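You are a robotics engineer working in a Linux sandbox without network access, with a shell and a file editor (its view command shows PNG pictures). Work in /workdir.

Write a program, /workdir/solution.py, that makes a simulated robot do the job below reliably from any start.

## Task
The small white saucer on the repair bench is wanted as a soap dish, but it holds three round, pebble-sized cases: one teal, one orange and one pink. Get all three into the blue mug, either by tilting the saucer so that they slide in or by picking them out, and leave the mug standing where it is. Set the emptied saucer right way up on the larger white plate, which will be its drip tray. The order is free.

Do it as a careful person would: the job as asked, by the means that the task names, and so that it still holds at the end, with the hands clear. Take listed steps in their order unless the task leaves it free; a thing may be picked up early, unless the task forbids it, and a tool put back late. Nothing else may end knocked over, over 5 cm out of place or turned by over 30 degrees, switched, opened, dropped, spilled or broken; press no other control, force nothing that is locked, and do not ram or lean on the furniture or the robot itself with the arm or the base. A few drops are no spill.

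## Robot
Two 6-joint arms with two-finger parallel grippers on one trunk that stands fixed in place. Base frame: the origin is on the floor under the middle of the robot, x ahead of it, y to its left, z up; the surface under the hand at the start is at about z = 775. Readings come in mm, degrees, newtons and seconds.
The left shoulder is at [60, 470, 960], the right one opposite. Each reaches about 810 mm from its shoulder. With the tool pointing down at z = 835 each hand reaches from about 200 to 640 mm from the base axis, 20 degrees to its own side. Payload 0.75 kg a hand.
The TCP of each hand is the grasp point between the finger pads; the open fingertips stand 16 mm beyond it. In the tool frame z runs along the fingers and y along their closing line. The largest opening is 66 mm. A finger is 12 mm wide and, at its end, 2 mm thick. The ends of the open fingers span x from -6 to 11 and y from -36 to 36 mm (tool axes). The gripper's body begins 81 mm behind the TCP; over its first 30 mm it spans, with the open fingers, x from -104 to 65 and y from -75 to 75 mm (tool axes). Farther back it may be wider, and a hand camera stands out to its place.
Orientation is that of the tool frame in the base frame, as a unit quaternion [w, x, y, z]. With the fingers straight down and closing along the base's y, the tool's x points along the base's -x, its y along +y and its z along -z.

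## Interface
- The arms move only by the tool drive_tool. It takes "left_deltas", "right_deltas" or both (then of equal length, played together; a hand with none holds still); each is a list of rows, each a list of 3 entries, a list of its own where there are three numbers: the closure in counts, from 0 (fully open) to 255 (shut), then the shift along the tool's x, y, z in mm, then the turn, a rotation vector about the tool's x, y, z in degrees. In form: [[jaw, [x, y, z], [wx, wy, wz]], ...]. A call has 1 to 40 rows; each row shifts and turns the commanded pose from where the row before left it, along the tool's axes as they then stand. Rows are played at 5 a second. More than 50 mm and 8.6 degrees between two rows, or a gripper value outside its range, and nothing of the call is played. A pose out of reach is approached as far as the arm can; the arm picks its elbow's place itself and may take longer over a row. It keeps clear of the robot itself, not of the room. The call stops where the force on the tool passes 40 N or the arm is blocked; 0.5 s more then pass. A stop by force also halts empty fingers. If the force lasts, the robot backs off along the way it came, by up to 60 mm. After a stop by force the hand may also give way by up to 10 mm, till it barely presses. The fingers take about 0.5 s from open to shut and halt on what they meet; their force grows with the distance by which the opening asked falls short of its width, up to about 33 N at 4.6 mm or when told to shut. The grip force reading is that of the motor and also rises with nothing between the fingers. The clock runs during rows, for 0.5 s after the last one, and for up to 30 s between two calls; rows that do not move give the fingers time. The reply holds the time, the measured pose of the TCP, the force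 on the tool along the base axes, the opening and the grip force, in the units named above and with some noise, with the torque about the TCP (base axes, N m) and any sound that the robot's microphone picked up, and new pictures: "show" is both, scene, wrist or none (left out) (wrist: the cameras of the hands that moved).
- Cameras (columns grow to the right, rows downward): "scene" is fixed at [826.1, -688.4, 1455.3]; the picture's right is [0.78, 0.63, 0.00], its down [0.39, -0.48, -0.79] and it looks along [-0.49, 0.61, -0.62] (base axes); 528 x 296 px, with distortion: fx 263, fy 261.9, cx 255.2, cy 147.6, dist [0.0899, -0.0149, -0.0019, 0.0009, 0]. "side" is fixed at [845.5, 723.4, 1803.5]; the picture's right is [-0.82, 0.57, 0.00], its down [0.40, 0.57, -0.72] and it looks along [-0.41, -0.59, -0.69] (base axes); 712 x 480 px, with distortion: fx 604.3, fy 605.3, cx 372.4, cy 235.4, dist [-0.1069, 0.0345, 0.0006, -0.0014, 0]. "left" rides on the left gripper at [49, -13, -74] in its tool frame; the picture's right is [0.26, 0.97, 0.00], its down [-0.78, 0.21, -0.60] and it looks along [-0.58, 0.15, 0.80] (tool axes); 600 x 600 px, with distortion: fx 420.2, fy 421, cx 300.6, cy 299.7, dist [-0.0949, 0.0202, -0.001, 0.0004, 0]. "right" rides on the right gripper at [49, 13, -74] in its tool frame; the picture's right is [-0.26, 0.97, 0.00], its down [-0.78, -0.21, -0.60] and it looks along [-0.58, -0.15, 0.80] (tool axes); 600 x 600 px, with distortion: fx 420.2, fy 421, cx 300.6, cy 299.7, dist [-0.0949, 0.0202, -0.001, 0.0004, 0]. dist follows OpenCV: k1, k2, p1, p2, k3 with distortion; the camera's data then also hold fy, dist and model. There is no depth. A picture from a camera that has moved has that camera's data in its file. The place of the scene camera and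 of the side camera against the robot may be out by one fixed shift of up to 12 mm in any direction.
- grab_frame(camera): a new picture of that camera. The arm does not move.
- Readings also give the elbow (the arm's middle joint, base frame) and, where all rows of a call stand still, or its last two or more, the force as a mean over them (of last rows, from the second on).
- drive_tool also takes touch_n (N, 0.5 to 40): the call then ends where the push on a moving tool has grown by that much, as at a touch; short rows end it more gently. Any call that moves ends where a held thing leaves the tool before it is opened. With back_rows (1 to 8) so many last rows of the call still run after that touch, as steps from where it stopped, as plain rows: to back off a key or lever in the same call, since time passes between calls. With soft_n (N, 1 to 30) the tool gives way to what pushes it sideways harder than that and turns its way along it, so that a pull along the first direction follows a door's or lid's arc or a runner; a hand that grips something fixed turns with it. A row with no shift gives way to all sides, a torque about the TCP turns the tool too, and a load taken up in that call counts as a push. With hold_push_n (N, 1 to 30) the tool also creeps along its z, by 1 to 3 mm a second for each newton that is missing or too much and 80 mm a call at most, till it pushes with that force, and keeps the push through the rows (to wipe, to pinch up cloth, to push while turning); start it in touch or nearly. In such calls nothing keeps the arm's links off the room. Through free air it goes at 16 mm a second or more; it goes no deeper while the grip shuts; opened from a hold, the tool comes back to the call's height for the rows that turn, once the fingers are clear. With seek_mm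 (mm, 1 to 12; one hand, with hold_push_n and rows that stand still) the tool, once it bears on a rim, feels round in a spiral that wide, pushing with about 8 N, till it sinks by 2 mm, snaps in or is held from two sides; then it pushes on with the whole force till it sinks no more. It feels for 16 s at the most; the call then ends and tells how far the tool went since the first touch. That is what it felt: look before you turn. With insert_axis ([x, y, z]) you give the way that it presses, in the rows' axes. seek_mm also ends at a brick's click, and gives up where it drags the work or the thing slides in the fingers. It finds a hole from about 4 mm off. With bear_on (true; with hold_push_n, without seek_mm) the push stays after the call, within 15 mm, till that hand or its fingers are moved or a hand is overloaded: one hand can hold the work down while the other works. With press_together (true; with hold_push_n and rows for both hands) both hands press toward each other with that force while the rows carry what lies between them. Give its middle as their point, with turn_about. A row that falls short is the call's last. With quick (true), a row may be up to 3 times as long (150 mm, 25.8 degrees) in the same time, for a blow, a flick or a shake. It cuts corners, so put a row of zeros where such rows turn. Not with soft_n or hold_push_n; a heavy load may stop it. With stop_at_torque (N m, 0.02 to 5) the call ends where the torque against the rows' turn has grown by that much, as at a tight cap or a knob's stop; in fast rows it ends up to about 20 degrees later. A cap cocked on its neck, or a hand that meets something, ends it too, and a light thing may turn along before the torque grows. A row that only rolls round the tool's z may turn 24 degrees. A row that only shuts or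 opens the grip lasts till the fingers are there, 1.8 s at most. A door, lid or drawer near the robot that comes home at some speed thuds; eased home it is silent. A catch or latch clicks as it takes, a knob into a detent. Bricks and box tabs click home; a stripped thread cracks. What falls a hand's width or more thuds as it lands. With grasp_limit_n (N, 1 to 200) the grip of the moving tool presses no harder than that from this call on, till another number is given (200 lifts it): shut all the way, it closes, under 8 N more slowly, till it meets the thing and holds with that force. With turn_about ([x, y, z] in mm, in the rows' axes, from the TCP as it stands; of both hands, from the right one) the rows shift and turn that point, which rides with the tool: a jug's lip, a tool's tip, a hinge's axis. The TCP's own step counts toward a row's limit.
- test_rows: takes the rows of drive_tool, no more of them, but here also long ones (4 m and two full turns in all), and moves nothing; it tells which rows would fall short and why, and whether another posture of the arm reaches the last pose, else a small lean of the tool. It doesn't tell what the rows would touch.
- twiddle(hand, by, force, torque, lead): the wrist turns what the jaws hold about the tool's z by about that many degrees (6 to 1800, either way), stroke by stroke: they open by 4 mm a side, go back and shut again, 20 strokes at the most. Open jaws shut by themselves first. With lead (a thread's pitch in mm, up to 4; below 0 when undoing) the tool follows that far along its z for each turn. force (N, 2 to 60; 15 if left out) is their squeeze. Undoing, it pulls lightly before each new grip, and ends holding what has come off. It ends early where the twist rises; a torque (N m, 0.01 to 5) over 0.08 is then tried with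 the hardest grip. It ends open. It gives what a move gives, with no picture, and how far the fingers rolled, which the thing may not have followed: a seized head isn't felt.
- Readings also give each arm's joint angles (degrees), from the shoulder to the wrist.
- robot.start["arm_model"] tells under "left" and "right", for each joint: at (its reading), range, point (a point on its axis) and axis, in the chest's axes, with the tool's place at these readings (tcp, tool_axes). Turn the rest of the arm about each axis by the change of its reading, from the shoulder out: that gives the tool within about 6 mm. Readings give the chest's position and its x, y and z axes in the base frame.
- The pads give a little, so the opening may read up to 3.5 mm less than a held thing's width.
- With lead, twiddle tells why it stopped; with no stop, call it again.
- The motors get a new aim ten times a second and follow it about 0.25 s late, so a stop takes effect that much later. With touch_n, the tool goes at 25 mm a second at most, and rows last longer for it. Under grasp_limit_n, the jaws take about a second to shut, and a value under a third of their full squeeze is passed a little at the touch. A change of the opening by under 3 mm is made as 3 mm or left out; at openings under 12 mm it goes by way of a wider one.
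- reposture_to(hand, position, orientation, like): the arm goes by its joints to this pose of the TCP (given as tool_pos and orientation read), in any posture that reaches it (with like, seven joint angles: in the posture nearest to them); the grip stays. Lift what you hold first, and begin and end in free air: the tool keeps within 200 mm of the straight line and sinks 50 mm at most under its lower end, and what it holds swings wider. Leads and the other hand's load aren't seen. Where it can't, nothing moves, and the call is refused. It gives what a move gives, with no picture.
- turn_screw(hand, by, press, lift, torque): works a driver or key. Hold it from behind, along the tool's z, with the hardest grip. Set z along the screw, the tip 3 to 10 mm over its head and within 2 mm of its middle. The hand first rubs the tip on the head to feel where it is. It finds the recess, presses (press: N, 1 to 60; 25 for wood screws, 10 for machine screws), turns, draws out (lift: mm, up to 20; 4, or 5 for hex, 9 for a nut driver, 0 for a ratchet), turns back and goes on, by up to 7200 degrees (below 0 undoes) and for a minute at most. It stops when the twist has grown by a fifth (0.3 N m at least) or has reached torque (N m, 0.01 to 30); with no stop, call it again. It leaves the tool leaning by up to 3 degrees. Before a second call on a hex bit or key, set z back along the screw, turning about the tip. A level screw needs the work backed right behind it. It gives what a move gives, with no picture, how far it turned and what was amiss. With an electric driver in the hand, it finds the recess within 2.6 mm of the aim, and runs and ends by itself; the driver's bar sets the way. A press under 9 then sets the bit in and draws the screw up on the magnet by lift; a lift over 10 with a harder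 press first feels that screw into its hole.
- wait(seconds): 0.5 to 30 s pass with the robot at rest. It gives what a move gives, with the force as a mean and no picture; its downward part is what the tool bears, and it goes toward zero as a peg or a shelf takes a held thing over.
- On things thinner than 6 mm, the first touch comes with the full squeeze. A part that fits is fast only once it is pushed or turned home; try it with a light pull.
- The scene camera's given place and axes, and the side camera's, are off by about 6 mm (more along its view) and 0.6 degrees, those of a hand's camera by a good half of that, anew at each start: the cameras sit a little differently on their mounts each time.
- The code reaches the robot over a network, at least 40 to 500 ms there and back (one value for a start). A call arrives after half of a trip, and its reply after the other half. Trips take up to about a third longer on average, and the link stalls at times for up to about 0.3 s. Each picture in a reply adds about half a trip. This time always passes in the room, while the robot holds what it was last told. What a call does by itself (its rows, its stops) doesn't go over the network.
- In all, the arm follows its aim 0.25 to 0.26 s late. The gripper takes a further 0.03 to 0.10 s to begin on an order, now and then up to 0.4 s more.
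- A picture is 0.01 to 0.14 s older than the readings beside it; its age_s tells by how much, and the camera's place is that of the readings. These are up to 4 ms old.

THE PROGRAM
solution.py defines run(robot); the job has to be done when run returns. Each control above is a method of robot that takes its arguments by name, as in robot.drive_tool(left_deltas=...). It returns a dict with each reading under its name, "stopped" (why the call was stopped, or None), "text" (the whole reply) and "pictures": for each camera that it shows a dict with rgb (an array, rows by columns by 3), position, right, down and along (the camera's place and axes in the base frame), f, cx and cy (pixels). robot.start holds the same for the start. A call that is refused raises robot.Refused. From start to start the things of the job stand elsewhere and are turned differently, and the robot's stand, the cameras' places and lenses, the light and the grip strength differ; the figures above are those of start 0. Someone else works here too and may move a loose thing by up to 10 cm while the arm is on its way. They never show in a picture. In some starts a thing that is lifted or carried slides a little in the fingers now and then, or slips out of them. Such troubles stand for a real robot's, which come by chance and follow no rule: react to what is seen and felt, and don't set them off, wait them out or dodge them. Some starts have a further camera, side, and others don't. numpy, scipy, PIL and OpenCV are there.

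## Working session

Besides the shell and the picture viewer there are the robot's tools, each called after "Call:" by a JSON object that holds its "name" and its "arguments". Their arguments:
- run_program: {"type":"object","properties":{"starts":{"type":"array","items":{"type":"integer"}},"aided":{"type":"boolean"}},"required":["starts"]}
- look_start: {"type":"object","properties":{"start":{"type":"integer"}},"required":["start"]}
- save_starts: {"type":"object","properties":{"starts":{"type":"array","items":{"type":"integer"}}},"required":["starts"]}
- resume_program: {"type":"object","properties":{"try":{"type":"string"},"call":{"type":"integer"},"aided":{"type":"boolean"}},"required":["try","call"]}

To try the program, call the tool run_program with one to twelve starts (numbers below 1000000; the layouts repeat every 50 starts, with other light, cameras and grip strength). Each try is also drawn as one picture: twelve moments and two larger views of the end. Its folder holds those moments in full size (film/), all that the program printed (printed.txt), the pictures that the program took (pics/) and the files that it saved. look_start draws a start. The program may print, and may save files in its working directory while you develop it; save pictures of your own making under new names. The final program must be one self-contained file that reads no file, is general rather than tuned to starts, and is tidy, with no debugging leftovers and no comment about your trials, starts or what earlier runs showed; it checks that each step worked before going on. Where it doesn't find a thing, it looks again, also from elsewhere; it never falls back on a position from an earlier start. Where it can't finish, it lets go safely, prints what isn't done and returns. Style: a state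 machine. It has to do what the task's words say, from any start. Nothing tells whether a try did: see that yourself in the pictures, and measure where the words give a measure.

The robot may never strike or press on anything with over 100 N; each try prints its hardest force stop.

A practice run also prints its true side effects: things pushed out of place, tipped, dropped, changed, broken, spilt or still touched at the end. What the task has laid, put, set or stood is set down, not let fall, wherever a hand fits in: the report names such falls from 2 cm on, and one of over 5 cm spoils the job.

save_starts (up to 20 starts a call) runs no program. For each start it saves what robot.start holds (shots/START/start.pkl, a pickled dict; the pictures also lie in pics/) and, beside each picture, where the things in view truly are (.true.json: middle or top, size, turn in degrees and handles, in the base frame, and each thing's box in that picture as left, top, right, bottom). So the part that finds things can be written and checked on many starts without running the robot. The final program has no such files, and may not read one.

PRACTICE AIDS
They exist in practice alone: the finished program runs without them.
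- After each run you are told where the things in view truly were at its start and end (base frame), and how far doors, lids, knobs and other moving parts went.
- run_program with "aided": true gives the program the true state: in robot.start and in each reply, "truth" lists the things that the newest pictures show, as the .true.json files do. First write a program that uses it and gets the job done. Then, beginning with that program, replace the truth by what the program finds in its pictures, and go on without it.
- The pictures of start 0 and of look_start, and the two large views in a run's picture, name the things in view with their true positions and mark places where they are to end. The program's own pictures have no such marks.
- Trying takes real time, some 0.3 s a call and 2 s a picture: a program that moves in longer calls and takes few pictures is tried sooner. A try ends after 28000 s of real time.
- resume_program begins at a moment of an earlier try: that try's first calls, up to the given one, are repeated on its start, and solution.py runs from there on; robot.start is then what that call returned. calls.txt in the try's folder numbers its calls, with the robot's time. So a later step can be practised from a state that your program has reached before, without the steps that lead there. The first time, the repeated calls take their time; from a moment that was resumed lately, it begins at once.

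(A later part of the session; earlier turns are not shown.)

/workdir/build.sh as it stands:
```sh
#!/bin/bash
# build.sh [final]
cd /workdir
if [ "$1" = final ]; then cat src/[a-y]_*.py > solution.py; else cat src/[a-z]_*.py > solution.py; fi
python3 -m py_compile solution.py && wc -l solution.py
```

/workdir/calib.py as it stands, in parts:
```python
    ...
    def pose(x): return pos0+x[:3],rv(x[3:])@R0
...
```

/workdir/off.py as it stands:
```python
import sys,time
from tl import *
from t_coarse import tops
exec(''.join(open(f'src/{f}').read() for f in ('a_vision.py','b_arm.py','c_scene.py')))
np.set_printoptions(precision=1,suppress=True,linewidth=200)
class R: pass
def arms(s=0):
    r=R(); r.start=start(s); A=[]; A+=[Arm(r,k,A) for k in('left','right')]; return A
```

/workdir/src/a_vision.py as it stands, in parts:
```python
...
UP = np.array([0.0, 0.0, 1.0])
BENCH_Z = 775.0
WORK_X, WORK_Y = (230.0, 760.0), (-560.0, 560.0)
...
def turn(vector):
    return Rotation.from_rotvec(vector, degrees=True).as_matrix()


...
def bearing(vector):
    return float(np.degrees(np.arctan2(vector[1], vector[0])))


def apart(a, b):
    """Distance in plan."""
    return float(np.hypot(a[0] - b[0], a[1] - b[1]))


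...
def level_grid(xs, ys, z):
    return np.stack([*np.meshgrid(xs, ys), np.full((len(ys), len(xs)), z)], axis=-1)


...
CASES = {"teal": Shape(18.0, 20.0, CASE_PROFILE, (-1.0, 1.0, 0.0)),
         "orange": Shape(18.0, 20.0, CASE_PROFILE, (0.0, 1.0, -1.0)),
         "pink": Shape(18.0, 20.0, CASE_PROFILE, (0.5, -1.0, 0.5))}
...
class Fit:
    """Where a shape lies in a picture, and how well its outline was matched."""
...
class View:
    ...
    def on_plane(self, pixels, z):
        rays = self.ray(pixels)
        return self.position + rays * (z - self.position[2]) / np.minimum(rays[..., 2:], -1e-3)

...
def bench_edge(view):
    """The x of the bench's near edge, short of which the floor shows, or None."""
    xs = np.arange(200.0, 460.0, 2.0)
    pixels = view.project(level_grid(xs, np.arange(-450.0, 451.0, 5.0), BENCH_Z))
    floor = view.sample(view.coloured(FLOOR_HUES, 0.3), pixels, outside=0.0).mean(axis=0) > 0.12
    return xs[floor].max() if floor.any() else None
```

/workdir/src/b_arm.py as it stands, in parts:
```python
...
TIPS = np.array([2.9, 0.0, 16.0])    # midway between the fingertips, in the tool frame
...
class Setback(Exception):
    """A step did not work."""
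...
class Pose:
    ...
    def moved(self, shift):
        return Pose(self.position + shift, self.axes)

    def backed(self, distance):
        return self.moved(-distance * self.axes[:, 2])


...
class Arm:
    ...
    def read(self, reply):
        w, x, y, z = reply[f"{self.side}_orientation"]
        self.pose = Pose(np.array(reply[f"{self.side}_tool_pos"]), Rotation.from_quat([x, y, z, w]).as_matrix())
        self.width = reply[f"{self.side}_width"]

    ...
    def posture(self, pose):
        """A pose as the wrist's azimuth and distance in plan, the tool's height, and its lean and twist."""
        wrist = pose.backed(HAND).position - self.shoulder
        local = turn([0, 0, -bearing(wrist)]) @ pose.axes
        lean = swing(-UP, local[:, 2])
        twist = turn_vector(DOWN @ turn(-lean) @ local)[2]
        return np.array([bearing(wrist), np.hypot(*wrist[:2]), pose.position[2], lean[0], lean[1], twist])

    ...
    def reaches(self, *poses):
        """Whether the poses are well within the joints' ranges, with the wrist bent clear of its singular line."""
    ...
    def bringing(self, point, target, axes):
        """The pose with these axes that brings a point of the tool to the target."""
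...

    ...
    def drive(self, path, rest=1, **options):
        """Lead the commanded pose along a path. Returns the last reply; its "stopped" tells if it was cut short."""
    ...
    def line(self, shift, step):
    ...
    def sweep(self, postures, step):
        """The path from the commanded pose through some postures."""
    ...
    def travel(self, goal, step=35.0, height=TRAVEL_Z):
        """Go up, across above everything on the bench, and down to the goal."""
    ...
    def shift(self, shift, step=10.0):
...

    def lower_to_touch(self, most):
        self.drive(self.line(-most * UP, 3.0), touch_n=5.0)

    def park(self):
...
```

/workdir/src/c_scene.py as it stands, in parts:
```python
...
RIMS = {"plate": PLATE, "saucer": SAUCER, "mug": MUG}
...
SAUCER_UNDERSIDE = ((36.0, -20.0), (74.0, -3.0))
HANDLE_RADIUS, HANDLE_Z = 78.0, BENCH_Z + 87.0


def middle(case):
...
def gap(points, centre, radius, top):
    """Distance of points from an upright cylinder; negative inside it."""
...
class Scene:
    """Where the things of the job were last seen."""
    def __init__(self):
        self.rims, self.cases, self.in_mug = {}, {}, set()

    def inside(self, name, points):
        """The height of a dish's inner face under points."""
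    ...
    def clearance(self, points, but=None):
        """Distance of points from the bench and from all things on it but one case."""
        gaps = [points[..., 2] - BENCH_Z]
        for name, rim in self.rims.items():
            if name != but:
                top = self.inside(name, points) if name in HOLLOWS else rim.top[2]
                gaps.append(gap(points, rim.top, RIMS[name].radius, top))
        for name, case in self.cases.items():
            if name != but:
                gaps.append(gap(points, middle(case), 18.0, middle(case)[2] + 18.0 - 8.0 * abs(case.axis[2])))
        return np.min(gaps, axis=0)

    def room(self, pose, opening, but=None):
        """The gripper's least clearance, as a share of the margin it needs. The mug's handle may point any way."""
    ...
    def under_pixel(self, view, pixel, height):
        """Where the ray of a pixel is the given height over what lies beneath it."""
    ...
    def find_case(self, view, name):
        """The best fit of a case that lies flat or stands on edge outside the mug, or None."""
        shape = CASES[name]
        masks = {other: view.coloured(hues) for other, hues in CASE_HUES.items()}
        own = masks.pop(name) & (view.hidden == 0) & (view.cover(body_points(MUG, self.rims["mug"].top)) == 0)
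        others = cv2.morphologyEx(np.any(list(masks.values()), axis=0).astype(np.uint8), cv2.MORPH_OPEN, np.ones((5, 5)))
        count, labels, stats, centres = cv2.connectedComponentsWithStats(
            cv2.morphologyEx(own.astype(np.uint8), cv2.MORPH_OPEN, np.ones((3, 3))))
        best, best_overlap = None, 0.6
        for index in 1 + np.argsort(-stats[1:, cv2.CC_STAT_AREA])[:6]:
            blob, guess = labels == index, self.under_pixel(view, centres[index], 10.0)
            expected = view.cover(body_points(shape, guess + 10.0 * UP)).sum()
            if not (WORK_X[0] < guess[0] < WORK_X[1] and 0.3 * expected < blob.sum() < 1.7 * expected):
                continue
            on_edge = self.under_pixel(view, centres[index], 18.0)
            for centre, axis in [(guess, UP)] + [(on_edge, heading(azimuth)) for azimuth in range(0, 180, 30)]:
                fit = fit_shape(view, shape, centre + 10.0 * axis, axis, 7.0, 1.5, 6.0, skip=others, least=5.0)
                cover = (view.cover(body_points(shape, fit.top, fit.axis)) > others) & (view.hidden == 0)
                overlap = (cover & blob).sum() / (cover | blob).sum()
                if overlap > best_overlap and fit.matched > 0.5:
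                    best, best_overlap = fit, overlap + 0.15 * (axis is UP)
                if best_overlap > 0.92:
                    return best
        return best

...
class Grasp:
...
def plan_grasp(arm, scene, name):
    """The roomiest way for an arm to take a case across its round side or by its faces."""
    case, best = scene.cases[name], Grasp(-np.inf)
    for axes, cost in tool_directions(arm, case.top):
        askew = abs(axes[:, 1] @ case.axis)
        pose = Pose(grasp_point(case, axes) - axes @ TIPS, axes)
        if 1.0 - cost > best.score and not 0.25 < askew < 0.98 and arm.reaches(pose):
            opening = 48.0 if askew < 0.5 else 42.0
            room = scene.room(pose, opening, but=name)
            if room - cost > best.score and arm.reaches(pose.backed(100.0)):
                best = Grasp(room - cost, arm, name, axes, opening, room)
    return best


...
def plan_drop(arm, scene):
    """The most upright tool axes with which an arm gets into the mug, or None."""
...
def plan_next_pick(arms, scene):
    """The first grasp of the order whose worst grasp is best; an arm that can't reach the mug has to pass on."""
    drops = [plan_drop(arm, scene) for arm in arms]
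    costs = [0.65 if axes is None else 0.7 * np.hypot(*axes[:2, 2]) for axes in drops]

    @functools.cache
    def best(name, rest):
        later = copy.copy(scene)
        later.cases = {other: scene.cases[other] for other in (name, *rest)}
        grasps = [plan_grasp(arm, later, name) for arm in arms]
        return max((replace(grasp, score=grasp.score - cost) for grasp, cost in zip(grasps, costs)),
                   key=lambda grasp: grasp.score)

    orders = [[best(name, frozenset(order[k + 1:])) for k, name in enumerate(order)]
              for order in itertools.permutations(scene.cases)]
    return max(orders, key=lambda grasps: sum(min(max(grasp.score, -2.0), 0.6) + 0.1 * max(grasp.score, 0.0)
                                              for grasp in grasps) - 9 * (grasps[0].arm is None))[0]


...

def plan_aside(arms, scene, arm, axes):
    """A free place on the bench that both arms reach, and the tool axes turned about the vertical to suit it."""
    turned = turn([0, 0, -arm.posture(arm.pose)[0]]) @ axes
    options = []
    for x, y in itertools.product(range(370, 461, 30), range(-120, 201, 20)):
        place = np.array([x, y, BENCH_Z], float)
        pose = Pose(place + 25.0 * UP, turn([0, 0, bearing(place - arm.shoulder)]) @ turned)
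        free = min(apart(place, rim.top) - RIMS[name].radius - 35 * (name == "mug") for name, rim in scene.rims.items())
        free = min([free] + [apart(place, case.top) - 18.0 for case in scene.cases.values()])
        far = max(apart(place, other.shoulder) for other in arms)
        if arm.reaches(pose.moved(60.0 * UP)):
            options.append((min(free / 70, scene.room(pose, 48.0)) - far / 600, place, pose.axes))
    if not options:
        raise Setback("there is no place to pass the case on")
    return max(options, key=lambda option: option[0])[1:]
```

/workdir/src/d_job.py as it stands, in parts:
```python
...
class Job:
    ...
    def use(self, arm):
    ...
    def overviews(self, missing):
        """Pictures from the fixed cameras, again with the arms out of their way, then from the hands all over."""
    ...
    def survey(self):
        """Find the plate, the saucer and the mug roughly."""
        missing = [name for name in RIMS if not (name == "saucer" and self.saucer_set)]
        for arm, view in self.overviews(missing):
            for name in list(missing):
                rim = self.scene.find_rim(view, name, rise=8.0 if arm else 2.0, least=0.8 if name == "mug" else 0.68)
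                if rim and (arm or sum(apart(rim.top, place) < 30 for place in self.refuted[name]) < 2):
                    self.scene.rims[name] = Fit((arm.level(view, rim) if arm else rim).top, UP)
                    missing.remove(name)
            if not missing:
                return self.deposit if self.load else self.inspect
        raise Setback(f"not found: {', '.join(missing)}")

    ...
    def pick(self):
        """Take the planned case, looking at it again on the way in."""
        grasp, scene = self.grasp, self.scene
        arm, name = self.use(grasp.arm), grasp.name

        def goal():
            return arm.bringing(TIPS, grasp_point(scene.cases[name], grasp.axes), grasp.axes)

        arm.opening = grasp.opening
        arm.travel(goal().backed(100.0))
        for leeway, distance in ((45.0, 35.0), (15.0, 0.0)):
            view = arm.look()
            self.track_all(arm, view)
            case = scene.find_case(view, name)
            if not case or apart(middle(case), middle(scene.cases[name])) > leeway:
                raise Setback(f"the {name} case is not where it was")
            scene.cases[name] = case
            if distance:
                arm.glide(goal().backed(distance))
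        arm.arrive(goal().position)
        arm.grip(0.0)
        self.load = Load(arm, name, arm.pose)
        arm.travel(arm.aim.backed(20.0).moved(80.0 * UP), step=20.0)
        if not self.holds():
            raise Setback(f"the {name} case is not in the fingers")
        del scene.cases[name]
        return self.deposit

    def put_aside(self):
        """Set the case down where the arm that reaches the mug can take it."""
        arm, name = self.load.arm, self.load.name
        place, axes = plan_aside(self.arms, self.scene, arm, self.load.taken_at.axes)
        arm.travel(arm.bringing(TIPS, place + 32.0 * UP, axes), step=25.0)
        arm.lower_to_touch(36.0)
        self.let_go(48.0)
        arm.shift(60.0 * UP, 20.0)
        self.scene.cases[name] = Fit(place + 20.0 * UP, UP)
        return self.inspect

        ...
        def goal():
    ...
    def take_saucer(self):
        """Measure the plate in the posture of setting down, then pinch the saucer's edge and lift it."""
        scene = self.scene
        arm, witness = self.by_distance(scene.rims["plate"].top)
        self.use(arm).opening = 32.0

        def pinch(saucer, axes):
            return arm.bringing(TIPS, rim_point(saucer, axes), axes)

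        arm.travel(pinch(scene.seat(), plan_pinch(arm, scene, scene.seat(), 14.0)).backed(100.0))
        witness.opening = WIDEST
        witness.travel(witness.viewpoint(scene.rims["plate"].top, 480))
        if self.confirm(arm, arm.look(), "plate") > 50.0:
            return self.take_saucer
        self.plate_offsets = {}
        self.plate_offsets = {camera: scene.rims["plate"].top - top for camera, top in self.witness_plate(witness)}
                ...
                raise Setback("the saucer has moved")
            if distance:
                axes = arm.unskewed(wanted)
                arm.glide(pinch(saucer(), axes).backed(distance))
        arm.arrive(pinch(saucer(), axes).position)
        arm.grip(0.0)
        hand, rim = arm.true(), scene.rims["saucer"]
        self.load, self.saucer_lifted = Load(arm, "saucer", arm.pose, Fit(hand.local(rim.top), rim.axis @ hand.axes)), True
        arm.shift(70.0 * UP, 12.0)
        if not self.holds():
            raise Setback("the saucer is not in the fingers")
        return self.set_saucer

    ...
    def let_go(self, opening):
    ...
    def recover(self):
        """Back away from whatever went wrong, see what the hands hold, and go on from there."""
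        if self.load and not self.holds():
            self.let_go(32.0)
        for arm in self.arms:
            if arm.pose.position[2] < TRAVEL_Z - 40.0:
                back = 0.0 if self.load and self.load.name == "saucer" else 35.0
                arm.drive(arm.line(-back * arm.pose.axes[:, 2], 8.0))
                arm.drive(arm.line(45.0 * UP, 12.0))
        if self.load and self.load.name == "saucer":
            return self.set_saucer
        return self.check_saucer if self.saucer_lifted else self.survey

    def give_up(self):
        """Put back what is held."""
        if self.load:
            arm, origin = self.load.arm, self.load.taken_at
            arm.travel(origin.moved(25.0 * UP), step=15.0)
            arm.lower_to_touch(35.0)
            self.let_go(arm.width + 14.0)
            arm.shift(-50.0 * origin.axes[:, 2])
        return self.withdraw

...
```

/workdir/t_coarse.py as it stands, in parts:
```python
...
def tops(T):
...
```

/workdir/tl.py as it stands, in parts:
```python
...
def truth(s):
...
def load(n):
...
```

```bash
cd /workdir && cat > ed.py <<'E'
def sub(path, old, new):
    s=open(path).read()
    assert s.count(old)==1, (path, old, s.count(old))
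    open(path,'w').write(s.replace(old,new))
A,B,C,D,Z=('src/a_vision.py','src/b_arm.py','src/c_scene.py','src/d_job.py','src/z_dev.py')
E
python3 - <<'E'
from ed import *
sub(B,'''    def lower_to_touch(self, most):
        self.drive(self.line(-most * UP, 3.0), touch_n=5.0)
''','''    def lower_to_touch(self, z):
        """Go down till the tool bears, at about this height. Far above it, a touch is just the joints' friction."""
        for _ in range(3):
            self.drive(self.line((z - 12.0 - self.pose.position[2]) * UP, 3.0), touch_n=5.0)
            if self.pose.position[2] < z + 10.0:
                break

    def back_off(self, distance):
        """Draw back along the fingers, then rise, as far as the arm gets."""
        self.drive(self.sweep([self.posture(self.aim.backed(distance))], 8.0))
        self.drive(self.sweep([self.posture(self.aim.moved(45.0 * UP))], 12.0))
''')
sub(C,'''        self.rims, self.cases, self.in_mug = {}, {}, set()
''','''        self.rims, self.cases, self.in_mug = {}, {}, set()
        self.edge = self.tape_roll = None
''')
sub(C,'''        for name, case in self.cases.items():
            if name != but:
                gaps.append(gap(points, middle(case)''','''        if self.tape_roll is not None:
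            gaps.append(gap(points, self.tape_roll, TAPE_RADIUS, TAPE_Z))
        for name, case in self.cases.items():
            if name != but:
                gaps.append(gap(points, middle(case)''')
sub(C,'''HANDLE_RADIUS, HANDLE_Z = 78.0, BENCH_Z + 87.0
''','''HANDLE_RADIUS, HANDLE_Z = 78.0, BENCH_Z + 87.0
TAPE_RADIUS, TAPE_Z = 52.0, BENCH_Z + 48.0
''')
sub(C,'''        others = cv2.morphologyEx(np.any(''','''        rows, columns = np.nonzero(own)
        if len(rows):
            own[rows, columns] = view.on_plane(np.c_[columns, rows], BENCH_Z)[:, 0] > self.edge
        others = cv2.morphologyEx(np.any(''')
sub(C,'''            if not (WORK_X[0] < guess[0] < WORK_X[1] and 0.3''','''            if not (self.edge < guess[0] < WORK_X[1] and 0.3''')
sub(C,'''            on_edge = self.under_pixel(view, centres[index], 18.0)
''','''            on_edge = self.under_pixel(view, centres[index], 18.0)
            rise = 1.5 if guess[2] > BENCH_Z + 11.0 else 4.0
''')
sub(C,'''axis, 7.0, 1.5, 6.0, skip''','''axis, 7.0, rise, 6.0, skip''')
sub(C,'''    for x, y in itertools.product(range(370, 461, 30), range(-120, 201, 20)):
        place = np.array([x, y, BENCH_Z], float)
''','''    for place in level_grid(scene.edge + np.arange(60, 161, 20), np.arange(-160, 201, 20), BENCH_Z).reshape(-1, 3):
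''')
sub(D,'''        for arm, view in self.overviews(missing):
''','''        for arm, view in self.overviews(missing):
            if not arm and not self.scene.edge:
                self.scene.edge = bench_edge(view)
''')
sub(D,'''            if not missing:
                return self.deposit''','''            if not missing:
                self.scene.edge = self.scene.edge or min(rim.top[0] for rim in self.scene.rims.values()) - 50.0
                return self.deposit''')
sub(D,'''        arm.travel(arm.bringing(TIPS, place + 32.0 * UP, axes), step=25.0)
        arm.lower_to_touch(36.0)
''','''        goal = arm.bringing(TIPS, place + 7.5 * UP, axes)
        arm.travel(goal.moved(25.0 * UP), step=25.0)
        arm.lower_to_touch(goal.position[2])
''')
sub(D,'''        arm.shift(60.0 * UP, 20.0)
        self.scene.cases[name]''','''        arm.back_off(25.0)
        self.scene.cases[name]''')
sub(D,'''                back = 0.0 if self.load and self.load.name == "saucer" else 35.0
                arm.drive(arm.line(-back * arm.pose.axes[:, 2], 8.0))
                arm.drive(arm.line(45.0 * UP, 12.0))
''','''                arm.back_off(0.0 if self.load and self.load.name == "saucer" else 35.0)
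''')
sub(D,'''            arm.lower_to_touch(35.0)
            self.let_go(arm.width + 14.0)
            arm.shift(-50.0 * origin.axes[:, 2])
''','''            arm.lower_to_touch(origin.position[2])
            self.let_go(arm.width + 14.0)
            arm.back_off(35.0)
''')
sub(D,'''        arm.shift(70.0 * UP, 12.0)
''','''        if rim.top[2] > TAPE_Z:
            scene.tape_roll = rim.top
        arm.shift(70.0 * UP, 12.0)
''')
E
grep -n "tape" shots/0/pics/000_side.true.json | head; python3 - <<'E'
from tl import *
for t in truth(0):
    print({k:v for k,v in t.items() if k!='box'})
E
```

```text
1:{"time_s": 0.0, "things": [{"name": "earplug case", "centre": [480.0, -91.0, 836.0], "size": [36.0, 36.0, 20.0], "yaw": -90.0, "tilt": 0, "foot_top_z": [826.0, 846.0], "box": [291, 265, 307, 280]}, {"name": "mug", "centre": [406.0, 208.0, 822.0], "size": [116.0, 78.0, 95.0], "yaw": -94.0, "tilt": 0, "foot_top_z": [775.0, 870.0], "handles": [[402.0, 155.0, 830.0]], "box": [392, 327, 438, 391]}, {"name": "earplug case", "centre": [500.0, -58.0, 836.0], "size": [36.0, 36.0, 20.0], "yaw": -90.0, "tilt": 0, "foot_top_z": [826.0, 846.0], "box": [290, 278, 307, 296]}, {"name": "earplug case", "centre": [460.0, -58.0, 836.0], "size": [36.0, 36.0, 20.0], "yaw": -90.0, "tilt": 0, "foot_top_z": [826.0, 846.0], "box": [307, 270, 323, 288]}, {"name": "saucer", "centre": [480.0, -70.0, 830.0], "size": [150.0, 148.0, 20.0], "yaw": -90.0, "tilt": 0, "foot_top_z": [820.0, 840.0], "box": [269, 253, 339, 306]}, {"name": "side plate", "centre": [457.0, -307.0, 785.0], "size": [200.0, 197.0, 20.0], "yaw": -71.0, "tilt": 0, "foot_top_z": [775.0, 795.0], "box": [224, 200, 306, 257]}, {"name": "duct tape", "centre": [480.0, -70.0, 799.0], "size": [115.0, 115.0, 48.0], "yaw": -90.0, "tilt": 0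, "foot_top_z": [775.0, 823.0], "box": [280, 293, 333, 319]}, {"name": "valve", "centre": [680.0, -280.0, 820.0], "size": [32.0, 32.0, 83.0], "yaw": -90.0, "tilt": 0, "foot_top_z": [779.0, 862.0], "box": [171, 250, 192, 282]}, {"name": "valve", "centre": [680.0, -350.0, 820.0], "size": [32.0, 32.0, 83.0], "yaw": -90.0, "tilt": 0, "foot_top_z": [779.0, 862.0], "box": [160, 232, 177, 264]}, {"name": "valve", "centre": [680.0, -420.0, 820.0], "size": [32.0, 32.0, 83.0], "yaw": -90.0, "tilt": 0, "foot_top_z": [779.0, 862.0], "box": [150, 215, 167, 246]}, {"name": "fume extractor switch", "centre": [690.0, -511.0, 908.0], "handles": [[690.0, -512.0, 912.0]], "moves": "turns", "axis": [-0.94, 0.34, 0.0], "pivot": [692.0, -508.0, 897.0], "now": -0.0, "shut_open": [0.0, 36.0], "box": [130, 179, 137, 188]}, {"name": "valve tray", "centre": [680.0, -350.0, 783.0], "size": [220.0, 70.0, 16.0], "yaw": -90.0, "tilt": 0, "foot_top_z": [775.0, 791.0], "box": [144, 225, 205, 294]}, {"name": "nine volt battery", "centre": [662.0, -140.0, 787.0], "size": [26.0, 17.0, 48.0], "yaw": -90.0, "tilt": 90, "foot_top_z": [779.0, 796.0], "box": [204, 301, 229, 321]}, {"name": "nine volt battery", "centre": [662.0, -70.0, 787.0], "size": [26.0, 17.0, 48.0], "yaw": -90.0, "tilt": 90, "foot_top_z": [779.0, 796.0], "box": [217, 322, 243, 344]}, {"name": "fume extractor", "centre": [700.0, -514.0, 835.0], "size": [110.0, 60.0, 120.0], "yaw": -20.0, "tilt": 0, "foot_top_z": [775.0, 895.0], "box": [106, 178, 166, 236]}]}
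{'name': 'earplug case', 'centre': [480.0, -91.0, 836.0], 'size': [36.0, 36.0, 20.0], 'yaw': -90.0, 'tilt': 0, 'foot_top_z': [826.0, 846.0]}
{'name': 'mug', 'centre': [406.0, 208.0, 822.0], 'size': [116.0, 78.0, 95.0], 'yaw': -94.0, 'tilt': 0, 'foot_top_z': [775.0, 870.0], 'handles': [[402.0, 155.0, 830.0]]}
{'name': 'earplug case', 'centre': [500.0, -58.0, 836.0], 'size': [36.0, 36.0, 20.0], 'yaw': -90.0, 'tilt': 0, 'foot_top_z': [826.0, 846.0]}
{'name': 'earplug case', 'centre': [460.0, -58.0, 836.0], 'size': [36.0, 36.0, 20.0], 'yaw': -90.0, 'tilt': 0, 'foot_top_z': [826.0, 846.0]}
{'name': 'saucer', 'centre': [480.0, -70.0, 830.0], 'size': [150.0, 148.0, 20.0], 'yaw': -90.0, 'tilt': 0, 'foot_top_z': [820.0, 840.0]}
{'name': 'side plate', 'centre': [457.0, -307.0, 785.0], 'size': [200.0, 197.0, 20.0], 'yaw': -71.0, 'tilt': 0, 'foot_top_z': [775.0, 795.0]}
{'name': 'duct tape', 'centre': [480.0, -70.0, 799.0], 'size': [115.0, 115.0, 48.0], 'yaw': -90.0, 'tilt': 0, 'foot_top_z': [775.0, 823.0]}
{'name': 'valve', 'centre': [680.0, -280.0, 820.0], 'size': [32.0, 32.0, 83.0], 'yaw': -90.0, 'tilt': 0, 'foot_top_z': [779.0, 862.0]}
{'name': 'valve', 'centre': [680.0, -350.0, 820.0], 'size': [32.0, 32.0, 83.0], 'yaw': -90.0, 'tilt': 0, 'foot_top_z': [779.0, 862.0]}
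{'name': 'valve', 'centre': [680.0, -420.0, 820.0], 'size': [32.0, 32.0, 83.0], 'yaw': -90.0, 'tilt': 0, 'foot_top_z': [779.0, 862.0]}
{'name': 'fume extractor switch', 'centre': [690.0, -511.0, 908.0], 'handles': [[690.0, -512.0, 912.0]], 'moves': 'turns', 'axis': [-0.94, 0.34, 0.0], 'pivot': [692.0, -508.0, 897.0], 'now': -0.0, 'shut_open': [0.0, 36.0]}
{'name': 'valve tray', 'centre': [680.0, -350.0, 783.0], 'size': [220.0, 70.0, 16.0], 'yaw': -90.0, 'tilt': 0, 'foot_top_z': [775.0, 791.0]}
{'name': 'nine volt battery', 'centre': [662.0, -140.0, 787.0], 'size': [26.0, 17.0, 48.0], 'yaw': -90.0, 'tilt': 90, 'foot_top_z': [779.0, 796.0]}
{'name': 'nine volt battery', 'centre': [662.0, -70.0, 787.0], 'size': [26.0, 17.0, 48.0], 'yaw': -90.0, 'tilt': 90, 'foot_top_z': [779.0, 796.0]}
{'name': 'fume extractor', 'centre': [700.0, -514.0, 835.0], 'size': [110.0, 60.0, 120.0], 'yaw': -20.0, 'tilt': 0, 'foot_top_z': [775.0, 895.0]}
```

```bash
cd /workdir && python3 - <<'E'
from ed import *
sub(C,'TAPE_RADIUS, TAPE_Z = 52.0,','TAPE_RADIUS, TAPE_Z = 58.0,')
sub(D,'''        if rim.top[2] > TAPE_Z:
            scene.tape_roll = rim.top
''','')
sub(D,'''        self.use(arm).opening = 32.0
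''','''        self.use(arm).opening = 32.0
        if scene.rims["saucer"].top[2] > TAPE_Z:
            scene.tape_roll = scene.rims["saucer"].top
''')
sub(C,'''        self.edge = self.tape_roll = None
''','''        self.edge = self.tape_roll = None
        self.failed_grasps = []
''')
sub(C,'''        askew = abs(axes[:, 1] @ case.axis)
''','''        alike = sum(failed.name == name and np.trace(failed.axes.T @ axes) > 2.8 for failed in scene.failed_grasps)
        cost += 0.3 * max(alike - 1, 0)
        askew = abs(axes[:, 1] @ case.axis)
''')
sub(D,'''        arm.opening = grasp.opening
''','''        scene.failed_grasps.append(grasp)
        arm.opening = grasp.opening
''')
sub(D,'''        del scene.cases[name]
        return self.deposit''','''        scene.failed_grasps.remove(grasp)
        del scene.cases[name]
        return self.deposit''')
sub(D,'scene.failed_grasps.remove(grasp)','scene.failed_grasps.pop()')
E
./build.sh
cat > t_aside.py <<'E'
exec(open('off.py').read())
A=arms(0)
for s in range(30):
    T=truth(s); t=tops(T); sc=Scene(); sc.rims={k:Fit(v,UP) for k,v in t.items()}; sc.edge=t['saucer'][0]-180
    cs=[x for x in T if x['name']=='earplug case']
    sc.cases={n:Fit(np.array(c['centre'])+10*UP,UP) for n,c in zip(CASES,cs)}
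    line=f'{s:2d} edge {sc.edge} saucer {t["saucer"][:2]} mug {t["mug"][:2]} drop {[None if a is None else round(float(np.degrees(np.arccos(-a[2,2])))) for a in (plan_drop(arm,sc) for arm in A)]}'
    for k in range(8):
        if not sc.cases: break
        g=plan_next_pick(A,sc)
        if g.arm is None or g.room<-0.5: line+=' STUCK'; break
        line+=f' | {g.name[0]}{g.arm.side[0]} {g.room:.2f} t{np.degrees(np.arccos(-g.axes[2,2])):.0f}'
        c=sc.cases.pop(g.name)
        if plan_drop(g.arm,sc) is None:
            g.arm.pose=Pose(c.top,g.axes)
            p,ax=plan_aside(A,sc,g.arm,g.axes); sc.cases[g.name]=Fit(p+20*UP,UP); line+=f' ->{p[:2]} {sc.room(Pose(p+25*UP,ax),48.):.2f}'
    print(line)
E
time python3 t_aside.py
```

```text
1355 solution.py
 0 edge 300.0 saucer [480. -70.] mug [407.3 226.6] drop [0, None] | pl 1.00 t30 | ol 0.80 t50 | tl 1.00 t40
 1 edge 350.0 saucer [530. -20.] mug [441.3 215.8] drop [0, None] | pl 1.00 t25 | ol 0.61 t45 | tl 1.00 t35
 2 edge 300.0 saucer [480. -20.] mug [397.3 141.2] drop [0, None] | pl 1.00 t20 | ol 0.86 t40 | tl 1.00 t25
 3 edge 300.0 saucer [480.  30.] mug [468.  270.5] drop [0, None] | pl 1.00 t10 | tl 1.00 t30 | ol 1.00 t20
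 4 edge 300.0 saucer [480.  30.] mug [364.5 204.9] drop [0, None] | pl 1.00 t10 | tl 1.00 t30 | ol 1.00 t20
 5 edge 350.0 saucer [530. -20.] mug [551.4 266.8] drop [0, None] | pl 1.00 t25 | ol 0.61 t45 | tl 1.00 t35
 6 edge 300.0 saucer [480.  30.] mug [457.9 254.5] drop [0, None] | pl 1.00 t10 | tl 1.00 t30 | ol 1.00 t20
 7 edge 350.0 saucer [530. -20.] mug [437.2 245.6] drop [0, None] | pl 1.00 t25 | ol 0.61 t45 | tl 1.00 t35
 8 edge 300.0 saucer [480. -70.] mug [452.4 161. ] drop [0, None] | pl 1.00 t30 | ol 0.80 t50 | tl 1.00 t40
 9 edge 300.0 saucer [480.  30.] mug [503.  237.5] drop [0, None] | pl 1.00 t10 | tl 1.00 t30 | ol 1.00 t20
10 edge 300.0 saucer [480. -70.] mug [479.2 106. ] drop [10, None] | pl 1.00 t30 | or 1.00 t10 ->[360.  20.] 1.00 | tl 1.00 t40 | ol 0.99 t0
11 edge 300.0 saucer [480. -20.] mug [365.6 169.4] drop [0, None] | pl 1.00 t20 | ol 0.86 t40 | tl 1.00 t25
12 edge 350.0 saucer [530. -20.] mug [458.6 191.2] drop [0, None] | pl 1.00 t25 | ol 0.61 t45 | tl 1.00 t35
13 edge 300.0 saucer [480.  30.] mug [479.8 255.1] drop [0, None] | pl 1.00 t10 | tl 1.00 t30 | ol 1.00 t20
14 edge 300.0 saucer [480.  30.] mug [431.9 180.6] drop [0, None] | pl 1.00 t10 | tl 1.00 t30 | ol 1.00 t20
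15 edge 350.0 saucer [530. -70.] mug [511.4  72.6] drop [20, None] | tr 1.00 t20 ->[ 410. -140.] 1.00 | pr 1.00 t20 ->[410. -20.] 1.00 | or 1.00 t20 ->[410. -80.] 0.95 | pl 1.00 t20 | ol 1.00 t25 | tl 1.00 t40
16 edge 300.0 saucer [480. -20.] mug [398.3 214.5] drop [0, None] | pl 1.00 t20 | ol 0.86 t40 | tl 1.00 t25
17 edge 300.0 saucer [480. -70.] mug [414.4 161. ] drop [0, None] | pl 1.00 t30 | ol 0.80 t50 | tl 1.00 t40
18 edge 300.0 saucer [480.  30.] mug [514.7 250.5] drop [0, None] | pl 1.00 t10 | tl 1.00 t30 | ol 1.00 t20
19 edge 300.0 saucer [480. -20.] mug [476.7 212.2] drop [0, None] | pl 1.00 t20 | ol 0.86 t40 | tl 1.00 t25/workdir/t_aside.py:7: RuntimeWarning: invalid value encountered in arccos
  line=f'{s:2d} edge {sc.edge} saucer {t["saucer"][:2]} mug {t["mug"][:2]} drop {[None if a is None else round(float(np.degrees(np.arccos(-a[2,2])))) for a in (plan_drop(arm,sc) for arm in A)]}'
Traceback (most recent call last):
  File "/workdir/t_aside.py", line 7, in <module>
    line=f'{s:2d} edge {sc.edge} saucer {t["saucer"][:2]} mug {t["mug"][:2]} drop {[None if a is None else round(float(np.degrees(np.arccos(-a[2,2])))) for a in (plan_drop(arm,sc) for arm in A)]}'
                                                                                                           ~~~~~^^^^^^^^^^^^^^^^^^^^^^^^^^^^^^^^^^^^^^^
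ValueError: cannot convert float NaN to integer

real	0m33.102s
user	0m32.986s
sys	0m0.296s
```

```bash
cd /workdir && python3 - <<'E'
from ed import *
s=open(C).read()
i=s.index('def plan_aside')
s=s[:i]+'''def plan_aside(arms, scene, arm, axes):
    """A free place on the bench that both arms reach, and the tool axes turned about the vertical to suit it."""
    upright = turn([0, 0, -arm.posture(arm.pose)[0]]) @ axes
    places = level_grid(scene.edge + np.arange(60, 161, 20), np.arange(-160, 201, 20), BENCH_Z).reshape(-1, 3)
    options = []
    for place, aside in itertools.product(places, range(-60, 61, 30)):
        pose = Pose(place + 25.0 * UP, turn([0, 0, bearing(place - arm.shoulder) + aside]) @ upright)
        free = [apart(place, rim.top) - RIMS[name].radius - 35 * (name == "mug") for name, rim in scene.rims.items()]
        free += [apart(place, case.top) - 18.0 for case in scene.cases.values()]
        cost = max(apart(place, other.shoulder) for other in arms) / 600 + abs(aside) / 3000
        if arm.reaches(pose, pose.moved(60.0 * UP)):
            options.append((min(min(free) / 70, scene.room(pose, 48.0)) - cost, place, pose.axes))
    if not options:
        raise Setback("there is no place to pass the case on")
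    return max(options, key=lambda option: option[0])[1:]
'''
open(C,'w').write(s)
sub(C,'''    orders = [[best(name, frozenset(order[k + 1:])) for k, name in enumerate(order)]
              for order in itertools.permutations(scene.cases)]
    return max(orders, key=lambda grasps: sum(min(max(grasp.score, -2.0), 0.6) + 0.1 * max(grasp.score, 0.0)
                                              for grasp in grasps) - 9 * (grasps[0].arm is None))[0]
''','''    def merit(grasps):
        scores = np.array([grasp.score for grasp in grasps])
        return np.sum(np.clip(scores, -2.0, 0.6) + 0.1 * np.maximum(scores, 0.0)) + 0.01 * scores[0]

    return max(([best(name, frozenset(order[k + 1:])) for k, name in enumerate(order)]
                for order in itertools.permutations(scene.cases)), key=merit)[0]
''')
sub(C,'''    """The first grasp of the order whose worst grasp is best; an arm that can't reach the mug has to pass on."""''','''    """The first grasp of the roomiest order. An arm that can't reach the mug has to pass the case on."""''')
E
sed -i 's/np.arccos(-a\[2,2\])/np.arccos(min(1,-a[2,2]))/; s/np.arccos(-g.axes\[2,2\])/np.arccos(min(1,-g.axes[2,2]))/; s/for s in range(30)/for s in (10,15,21,22,27,28)/' t_aside.py; time python3 t_aside.py; ./build.sh
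```

```text
10 edge 300.0 saucer [480. -70.] mug [479.2 106. ] drop [10, None] | pl 1.00 t30 | or 1.00 t10 ->[360.  20.] 1.00 | ol 0.99 t0 | tl 1.00 t40
15 edge 350.0 saucer [530. -70.] mug [511.4  72.6] drop [20, None] | tr 1.00 t20 ->[410.   0.] 1.00 | tl 1.00 t20 | pr 1.00 t20 ->[410. -20.] 1.00 | pl 1.00 t20 | or 1.00 t20 ->[410. -20.] 1.00 | ol 1.00 t20
21 edge 300.0 saucer [480. -70.] mug [487.7  97.6] drop [10, None] | pl 1.00 t30 | or 1.00 t10 ->[360.  20.] 1.00 | ol 0.99 t0 | tl 1.00 t40
22 edge 300.0 saucer [480. -70.] mug [375.8 104. ] drop [0, 30] | pl 1.00 t30 | or 1.00 t10 | tl 1.00 t40
27 edge 350.0 saucer [530.  30.] mug [578.3 191. ] drop [10, None] | pl 1.00 t20 | ol 0.49 t30 | tl 1.00 t25
28 edge 350.0 saucer [530. -70.] mug [426.6 125.3] drop [0, None] | pl 1.00 t40 | or 1.00 t20 ->[410. -20.] 1.00 | ol 1.00 t25 | tl 0.75 t50
1358 solution.py
real	0m18.853s
user	0m18.696s
sys	0m0.344s
```

Call:
{"name": "run_program", "arguments": {"starts": [5,60,65,72,77,78,51,53,57,62,71,74]}}

```text
start 5: the program did not end by itself; ended at 168 s after 79 calls; force stops 0; side effects: saucer is still touched; picture: runs/015_start5/film.png
truly, at the start (base frame, mm): earplug case middle [530.0, -41.0, 836.0], turned -90.0 degrees; mug middle [539.0, 253.0, 822.0], turned -132.0 degrees; earplug case middle [550.0, -8.0, 836.0], turned -90.0 degrees; earplug case middle [510.0, -8.0, 836.0], turned -90.0 degrees; saucer middle [530.0, -20.0, 830.0], turned -90.0 degrees; side plate middle [433.0, -195.0, 785.0], turned 4.0 degrees; fuzz knob middle [442.0, -944.0, 819.0], turned to 135.0 degrees (shut 0.0, open 270.0); fuzz pedal footswitch middle [408.0, -970.0, 817.0], slid to -0.0 (shut 0.0, open 3.0); pedal battery lid middle [502.0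, -970.0, 830.0], turned to -0.0 degrees (shut 0.0, open 100.0); duct tape middle [530.0, -20.0, 799.0], turned -90.0 degrees; fuzz pedal middle [470.0, -970.0, 798.0], turned -90.0 degrees
truly, at the end (base frame, mm): earplug case middle [569.0, 260.0, 818.0], turned -133.0 degrees; mug middle [539.0, 253.0, 822.0], turned -132.0 degrees; earplug case middle [535.0, 269.0, 812.0], turned -32.0 degrees; saucer middle [526.0, -22.0, 860.0], turned -90.0 degrees; side plate middle [433.0, -195.0, 785.0], turned 4.0 degrees; duct tape middle [531.0, -20.0, 799.0], turned -90.0 degrees; nine volt battery middle [712.0, -90.0, 787.0], turned -90.0 degrees; nine volt battery middle [712.0, -20.0, 787.0], turned -90.0 degrees; nine volt battery middle [712.0, 50.0, 787.0], turned -90.0 degrees; valve middle [730.0, -230.0, 820.0], turned -90.0 degrees; battery tray middle [750.0, -20.0, 781.0], turned -90.0 degrees; aa cell middle [787.0, -110.0, 786.0], turned -90.0 degrees; aa cell middle [787.0, -65.0, 786.0], turned -90.0 degrees; aa cell middle [787.0, -20.0, 786.0], turned -90.0 degrees; valve middle [730.0, -300.0, 820.0], turned -90.0 degrees; aa cell middle [788.0, 25.0, 786.0], turned -90.0 degrees
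truly, parts that move: fuzz knob turns from 0 (shut) to 270 (open) degrees: 135 at the start, 135 to 135 on the way, 135 at the end; fuzz pedal footswitch slides from 0 (shut) to 3 (open) mm: -0 at the start, -0 to -0 on the way, -0 at the end; pedal battery lid turns from 0 (shut) to 100 (open) degrees: -0 at the start, -0 to -0 on the way, -0 at the end; fuse tester button slides from 0 (shut) to 3 (open) mm: -0 at the start, -0 to -0 on the way, -0 at the end; fume extractor switch turns from 0 (shut) to 36 (open) degrees: -0 at the start, -0 to -0 on the way, -0 at the end; extractor fan rotor turns from 0 (shut) to 360 (open) degrees: 0 at the start, 0 to 0 on the way, 0 at the end
 842.1] tilt [0.5 0.9] m 0.99 s 0.90 sd [1.2 0.9 1.2 0.3 0.3] 0.0s
      -> [525.6 -33.1 844.9] skew [-6.  -1.6] mount [ 53.4 -13.8 -76.5]
STATE take_saucer in mug ['orange', 'pink', 'teal']
   [64] t=137.5 l n=16 p [ 305.4  405.8 1077.7] q [ 14 -20 107   0  93  -1] F [12 -4  6] w 65.7 0.0  
   [65] t=141.2 r n=14 p [ 355.8 -336.   866.3] q [ -2   5 149  95  46 -58] F [3 2 6] w 31.9 0.0  
   [66] t=145.5 l n=18 p [ 220.    35.5 1028.9] q [70 14 78 -2 78  9] F [-3 13 -4] w 65.7 0.0  
   [67] t=146.5 r n=2 p [ 355.1 -336.2  865.4] q [ -2   5 149  95  46 -58] F [0 0 6] w 31.9 0.1  PIC
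      plate [ 434.9 -194.   802. ] tilt [1.9 2.3] m 1.00 s 0.55 sd [1.9 1.  1.3 0.3 0.4] 0.1s
      -> [ 437.5 -196.   800.8] skew [-1.8 -2.3] mount [ 44.    8.6 -66.1]
   [68] t=147.6 l n=2 p [ 219.8   34.8 1029.1] q [71 14 78 -2 78  9] F [-3 10 -2] w 65.7 0.0  PIC
      plate [ 435.8 -213.4  803. ] tilt [-1.  -1.5] m 1.00 s 1.00 sd [1.3 1.5 1.5 0.3 0.3] 0.1s
      -> [ 430.3 -210.1  794.3] skew [-6.4 -0.2] mount [ 53.4 -13.8 -76.5]
      plate [ 432.4 -185.6  800.9] tilt [0.  0.1] m 0.80 s 1.00 sd [1.1 1.1 2.  0.8 0.8] 0.6s
      plate [ 443.1 -207.6  800.8] tilt [ 0.1 -0.5] m 0.95 s 1.00 sd [1.2 1.4 2.  1.4 1.3] 0.1s
   [71] t=153.3 r n=13 p [ 471.9 -186.6  888.1] q [ 20  23 117 101  41 -44] F [-2  0  7] w 31.9 0.0  
   [72] t=154.5 r n=2 p [ 471.8 -186.5  888. ] q [ 20  23 117 101  41 -44] F [-2  0  6] w 31.9 0.1  PIC
      saucer [530.7 -19.5 846.6] tilt [1.  0.9] m 1.00 s 0.58 sd [3.8 3.6 2.  0.4 0.4] 0.0s
      -> [531.3 -20.2 844.8] skew [-2.7 -2.5] mount [ 44.    8.6 -66.1]
   [73] t=156.8 r n=6 p [ 496.9 -128.5  857.9] q [ 25  34 104 103  39 -38] F [-11  -7   5] w 31.9 0.1  
   [74] t=158.0 r n=2 p [ 497.2 -128.   858. ] q [ 25  34 104 103  39 -38] F [-11  -7   4] w 31.9 0.0  PIC
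      saucer [531.2 -18.3 843.9] tilt [0.4 0.2] m 1.00 s 0.55 sd [2.  1.4 0.9 0.3 0.4] 0.0s
      -> [531.2 -18.4 843.4] skew [-2.9 -2.4] mount [ 44.    8.6 -66.1]
   [75] t=161.0 r n=9 p [508.2 -88.5 841.5] q [ 29  40  97 104  36 -36] F [-12  -8   5] w 31.9 0.1  
   [76] t=162.3 r n=2 p [508.8 -87.3 841.6] q [ 29  40  96 104  36 -36] F [-12  -7   5] w 31.9 0.0  
      left over [0.1 0.2 0.7]
   [77] t=164.3 r n=5 p [509.7 -86.2 842.9] q [ 29  40  96 104  36 -36] F [-10  -6   6] w 2.7 33.2  
   [78] t=166.5 r n=7 p [506.6 -87.7 882.1] q [ 29  34  95  91  35 -20] F [  0  -2 -11] w 1.9 32.8  
   [79] t=168.3 r n=2 p [507.  -87.2 883. ] q [ 29  34  95  91  35 -20] F [  0   0 -10] w 1.9 32.9  PIC

start 60: the program did not end by itself; ended at 235 s after 101 calls; force stops 0; side effects: none; picture: runs/015_start60/film.png
truly, at the start (base frame, mm): earplug case middle [480.0, -91.0, 836.0], turned -90.0 degrees; mug middle [467.0, 120.0, 822.0], turned 131.0 degrees; earplug case middle [500.0, -58.0, 836.0], turned -90.0 degrees; earplug case middle [460.0, -58.0, 836.0], turned -90.0 degrees; saucer middle [480.0, -70.0, 830.0], turned -90.0 degrees; side plate middle [401.0, -301.0, 785.0], turned 176.0 degrees; duct tape middle [480.0, -70.0, 799.0], turned -90.0 degrees; nine volt battery middle [662.0, -140.0, 787.0], turned -90.0 degrees
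truly, at the end (base frame, mm): earplug case middle [465.0, 112.0, 812.0], turned -163.0 degrees; mug middle [467.0, 120.0, 822.0], turned 131.0 degrees; earplug case middle [493.0, 111.0, 799.0], turned -91.0 degrees; earplug case middle [464.0, 114.0, 792.0], turned 86.0 degrees; saucer middle [480.0, -70.0, 830.0], turned -90.0 degrees; side plate middle [401.0, -301.0, 785.0], turned 176.0 degrees; duct tape middle [480.0, -70.0, 799.0], turned -90.0 degrees; valve middle [680.0, -420.0, 820.0], turned -90.0 degrees; valve middle [680.0, -350.0, 820.0], turned -90.0 degrees; valve tray middle [680.0, -350.0, 783.0], turned -90.0 degrees; fume extractor switch middle [690.0, -511.0, 908.0], turned to -0.0 degrees (shut 0.0, open 36.0); valve middle [680.0, -280.0, 820.0], turned -90.0 degrees; fume extractor middle [700.0, -514.0, 835.0], turned -20.0 degrees; nine volt battery middle [662.0, -140.0, 787.0], turned -90.0 degrees
truly, parts that move: fume extractor switch turns from 0 (shut) to 36 (open) degrees: -0 at the start, -0 to -0 on the way, -0 at the end; fuse tester button slides from 0 (shut) to 3 (open) mm: -0 at the start, -0 to -0 on the way, -0 at the end
 -87.9 850.5] q [ 51  58  45  11  39 -18] F [0 1 4] w 34.2 21.8  
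   [87] t=189.6 l n=8 p [478.8 -78.2 915.1] q [ 51  52  42   9  50 -16] F [ 22 -28   0] w 34.2 22.1  
STATE deposit in mug ['orange', 'pink']
   [88] t=192.9 l n=12 p [470.7 117.5 956.8] q [41 33 61  0 77  0] F [ 18 -17   0] w 34.2 21.1  
   [89] t=194.1 l n=2 p [470.6 117.8 957. ] q [41 33 62  0 77  0] F [ 17 -15   0] w 34.2 21.8  PIC
      mug [477.8 112.3 879.7] tilt [0.1 2.6] m 0.97 s 0.64 sd [0.4 0.2 1.  0.9 1.2] 0.0s
      -> [480.2 112.5 879.9] skew [ 4.1 -2.3] mount [ 47.3  -8.5 -75.4]
   [90] t=196.2 l n=5 p [475.8 114.2 930.8] q [41 34 66  0 70  0] F [ 1 -2  6] w 34.2 21.9  
   [91] t=197.5 l n=2 p [475.7 114.4 930.4] q [41 34 66  0 70  0] F [ 1 -1  6] w 34.2 21.4  PIC
      mug [479.2 112.1 878.3] tilt [-0.4  0.3] m 0.97 s 0.65 sd [0.3 0.2 0.7 0.9 0.8] 0.0s
      -> [479.4 112.3 878.3] skew [ 4.4 -2.3] mount [ 47.3  -8.5 -75.4]
   [92] t=207.4 l n=9 p [481.1 110.1 887.7] q [41 37 68  0 65  0] F [ 1 -1  6] w 34.2 22.2  
      left over [-0.9 -0.  -1.1]
   [93] t=208.6 l n=2 p [481.  110.3 887.2] q [41 37 68  0 65  0] F [1 0 6] w 34.2 21.6  PIC
      mug [477.9 111.7 876. ] tilt [ 0.5 -0.5] m 0.94 s 0.73 sd [0.2 0.1 0.4 0.4 0.4] 0.0s
      -> [477.9 111.6 876. ] skew [ 3.7 -2.2] mount [ 47.3  -8.5 -75.4]
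   [94] t=211.2 l n=5 p [481.5 111.4 885.7] q [41 37 68 -1 65  0] F [-2  4  3] w 41.2 0.0  
   [95] t=213.0 l n=5 p [468.8 123.1 948.6] q [40 33 64 -1 76  0] F [ 2  0 -8] w 41.2 0.0  
   [96] t=214.5 l n=2 p [468.4 122.7 950.7] q [41 33 64  0 76  0] F [11 -9 -2] w 66.0 0.0  PIC
      mug [479.3 112.3 879.5] tilt [0.2 0.6] m 0.99 s 1.00 sd [0.4 0.2 0.9 0.5 0.5] 0.0s
      -> [479.8 112.1 879.6] skew [ 3.7 -2.6] mount [ 47.3  -8.5 -75.4]
STATE inspect in mug ['orange', 'pink', 'teal']
   [97] t=217.2 l n=8 p [351.   42.5 943.2] q [56 29 72 -1 72  5] F [ 13 -18   1] w 66.0 0.1  
   [98] t=218.5 l n=2 p [350.9  42.5 943.4] q [56 28 72 -1 72  5] F [ 12 -17   1] w 66.0 0.1  PIC
      saucer [488.  -59.7 849.6] tilt [-0.2 -1.5] m 1.00 s 1.00 sd [1.  0.8 1.  0.2 0.3] 0.0s
      -> [485.8 -59.4 846. ] skew [ 2.5 -1.5] mount [ 47.3  -8.5 -75.4]
STATE take_saucer in mug ['orange', 'pink', 'teal']
   [99] t=223.1 l n=17 p [ 303.9  403.5 1078.3] q [ 15 -20 107   0  93   0] F [11 -4  4] w 66.0 0.0  
   [100] t=227.8 r n=15 p [ 316.4 -414.1  869.3] q [-27   2 158  87  56 -65] F [ 1 -3  7] w 32.1 0.0  
   [101] t=234.9 l n=21 p [ 213.7  -41.2 1029.3] q [74 30 52 -2 88  8] F [-6 23 -9] w 66.0 0.1

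start 65: the program ran to its end; ended at 758 s after 265 calls; force stops 0; side effects: none; picture: runs/015_start65/film.png
truly, at the start (base frame, mm): earplug case middle [530.0, -91.0, 836.0], turned -90.0 degrees; mug middle [528.0, 81.0, 822.0], turned 27.0 degrees; earplug case middle [550.0, -58.0, 836.0], turned -90.0 degrees; earplug case middle [510.0, -58.0, 836.0], turned -90.0 degrees; saucer middle [530.0, -70.0, 830.0], turned -90.0 degrees; side plate middle [468.0, -286.0, 785.0], turned -28.0 degrees; duct tape middle [530.0, -70.0, 799.0], turned -90.0 degrees
truly, at the end (base frame, mm): earplug case middle [525.0, 64.0, 820.0], turned -93.0 degrees; mug middle [528.0, 81.0, 822.0], turned 27.0 degrees; saucer middle [467.0, -287.0, 791.0], turned -107.0 degrees; side plate middle [468.0, -286.0, 785.0], turned -28.0 degrees
truly, parts that move: fuse tester button slides from 0 (shut) to 3 (open) mm: -0 at the start, -0 to -0 on the way, -0 at the end; fume extractor switch turns from 0 (shut) to 36 (open) degrees: -0 at the start, -0 to -0 on the way, -0 at the end; extractor fan rotor turns from 0 (shut) to 360 (open) degrees: 0 at the start, 0 to 0 on the way, 0 at the end
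 469.  -149.6  964.8] q [38 34 57  0 88  3] F [-17 -14  -6] w 65.5 0.0  PIC
      plate [ 473.3 -281.5  801.1] tilt [ 0.8 -0.4] m 1.00 s 0.38 sd [2.1 0.6 5.7 1.4 1.9] 0.1s
      -> [ 472.8 -282.7  802.1] skew [-3.3 -0.7] mount [ 48.9  12.2 -71.8]
      orange NOT FOUND 0.0s
   [253] t=728.3 r n=7 p [ 349.1 -133.2  971.2] q [49 26 71  0 94  3] F [15 17  1] w 65.5 0.1  
   [254] t=729.7 r n=2 p [ 348.8 -133.4  971.3] q [49 26 71  0 94  3] F [14 16  1] w 65.5 0.0  PIC
      plate [ 470.  -279.   798.1] tilt [ 0.6 -1.1] m 1.00 s 0.44 sd [0.7 1.  1.6 1.2 0.5] 0.0s
      -> [ 467.  -280.3  797.1] skew [-2.6  0.3] mount [ 48.9  12.2 -71.8]
      mug [500.2  68.5 882.9] tilt [ 0.8 -0.3] m 0.95 s 1.00 sd [2.2 2.5 2.  0.4 0.4] 0.0s
      -> [500.   67.6 880.4] skew [-2.9  0.8] mount [ 48.9  12.2 -71.8]
      orange NOT FOUND 0.0s
   [255] t=733.8 r n=13 p [ 303.8 -406.7 1079.9] q [ 14 -20 107   0  93  -1] F [12  3  5] w 65.5 0.1  
   [256] t=737.0 l n=11 p [509.1 323.8 979.1] q [18 31 60  0 98  3] F [-23   8  -7] w 66.0 0.1  
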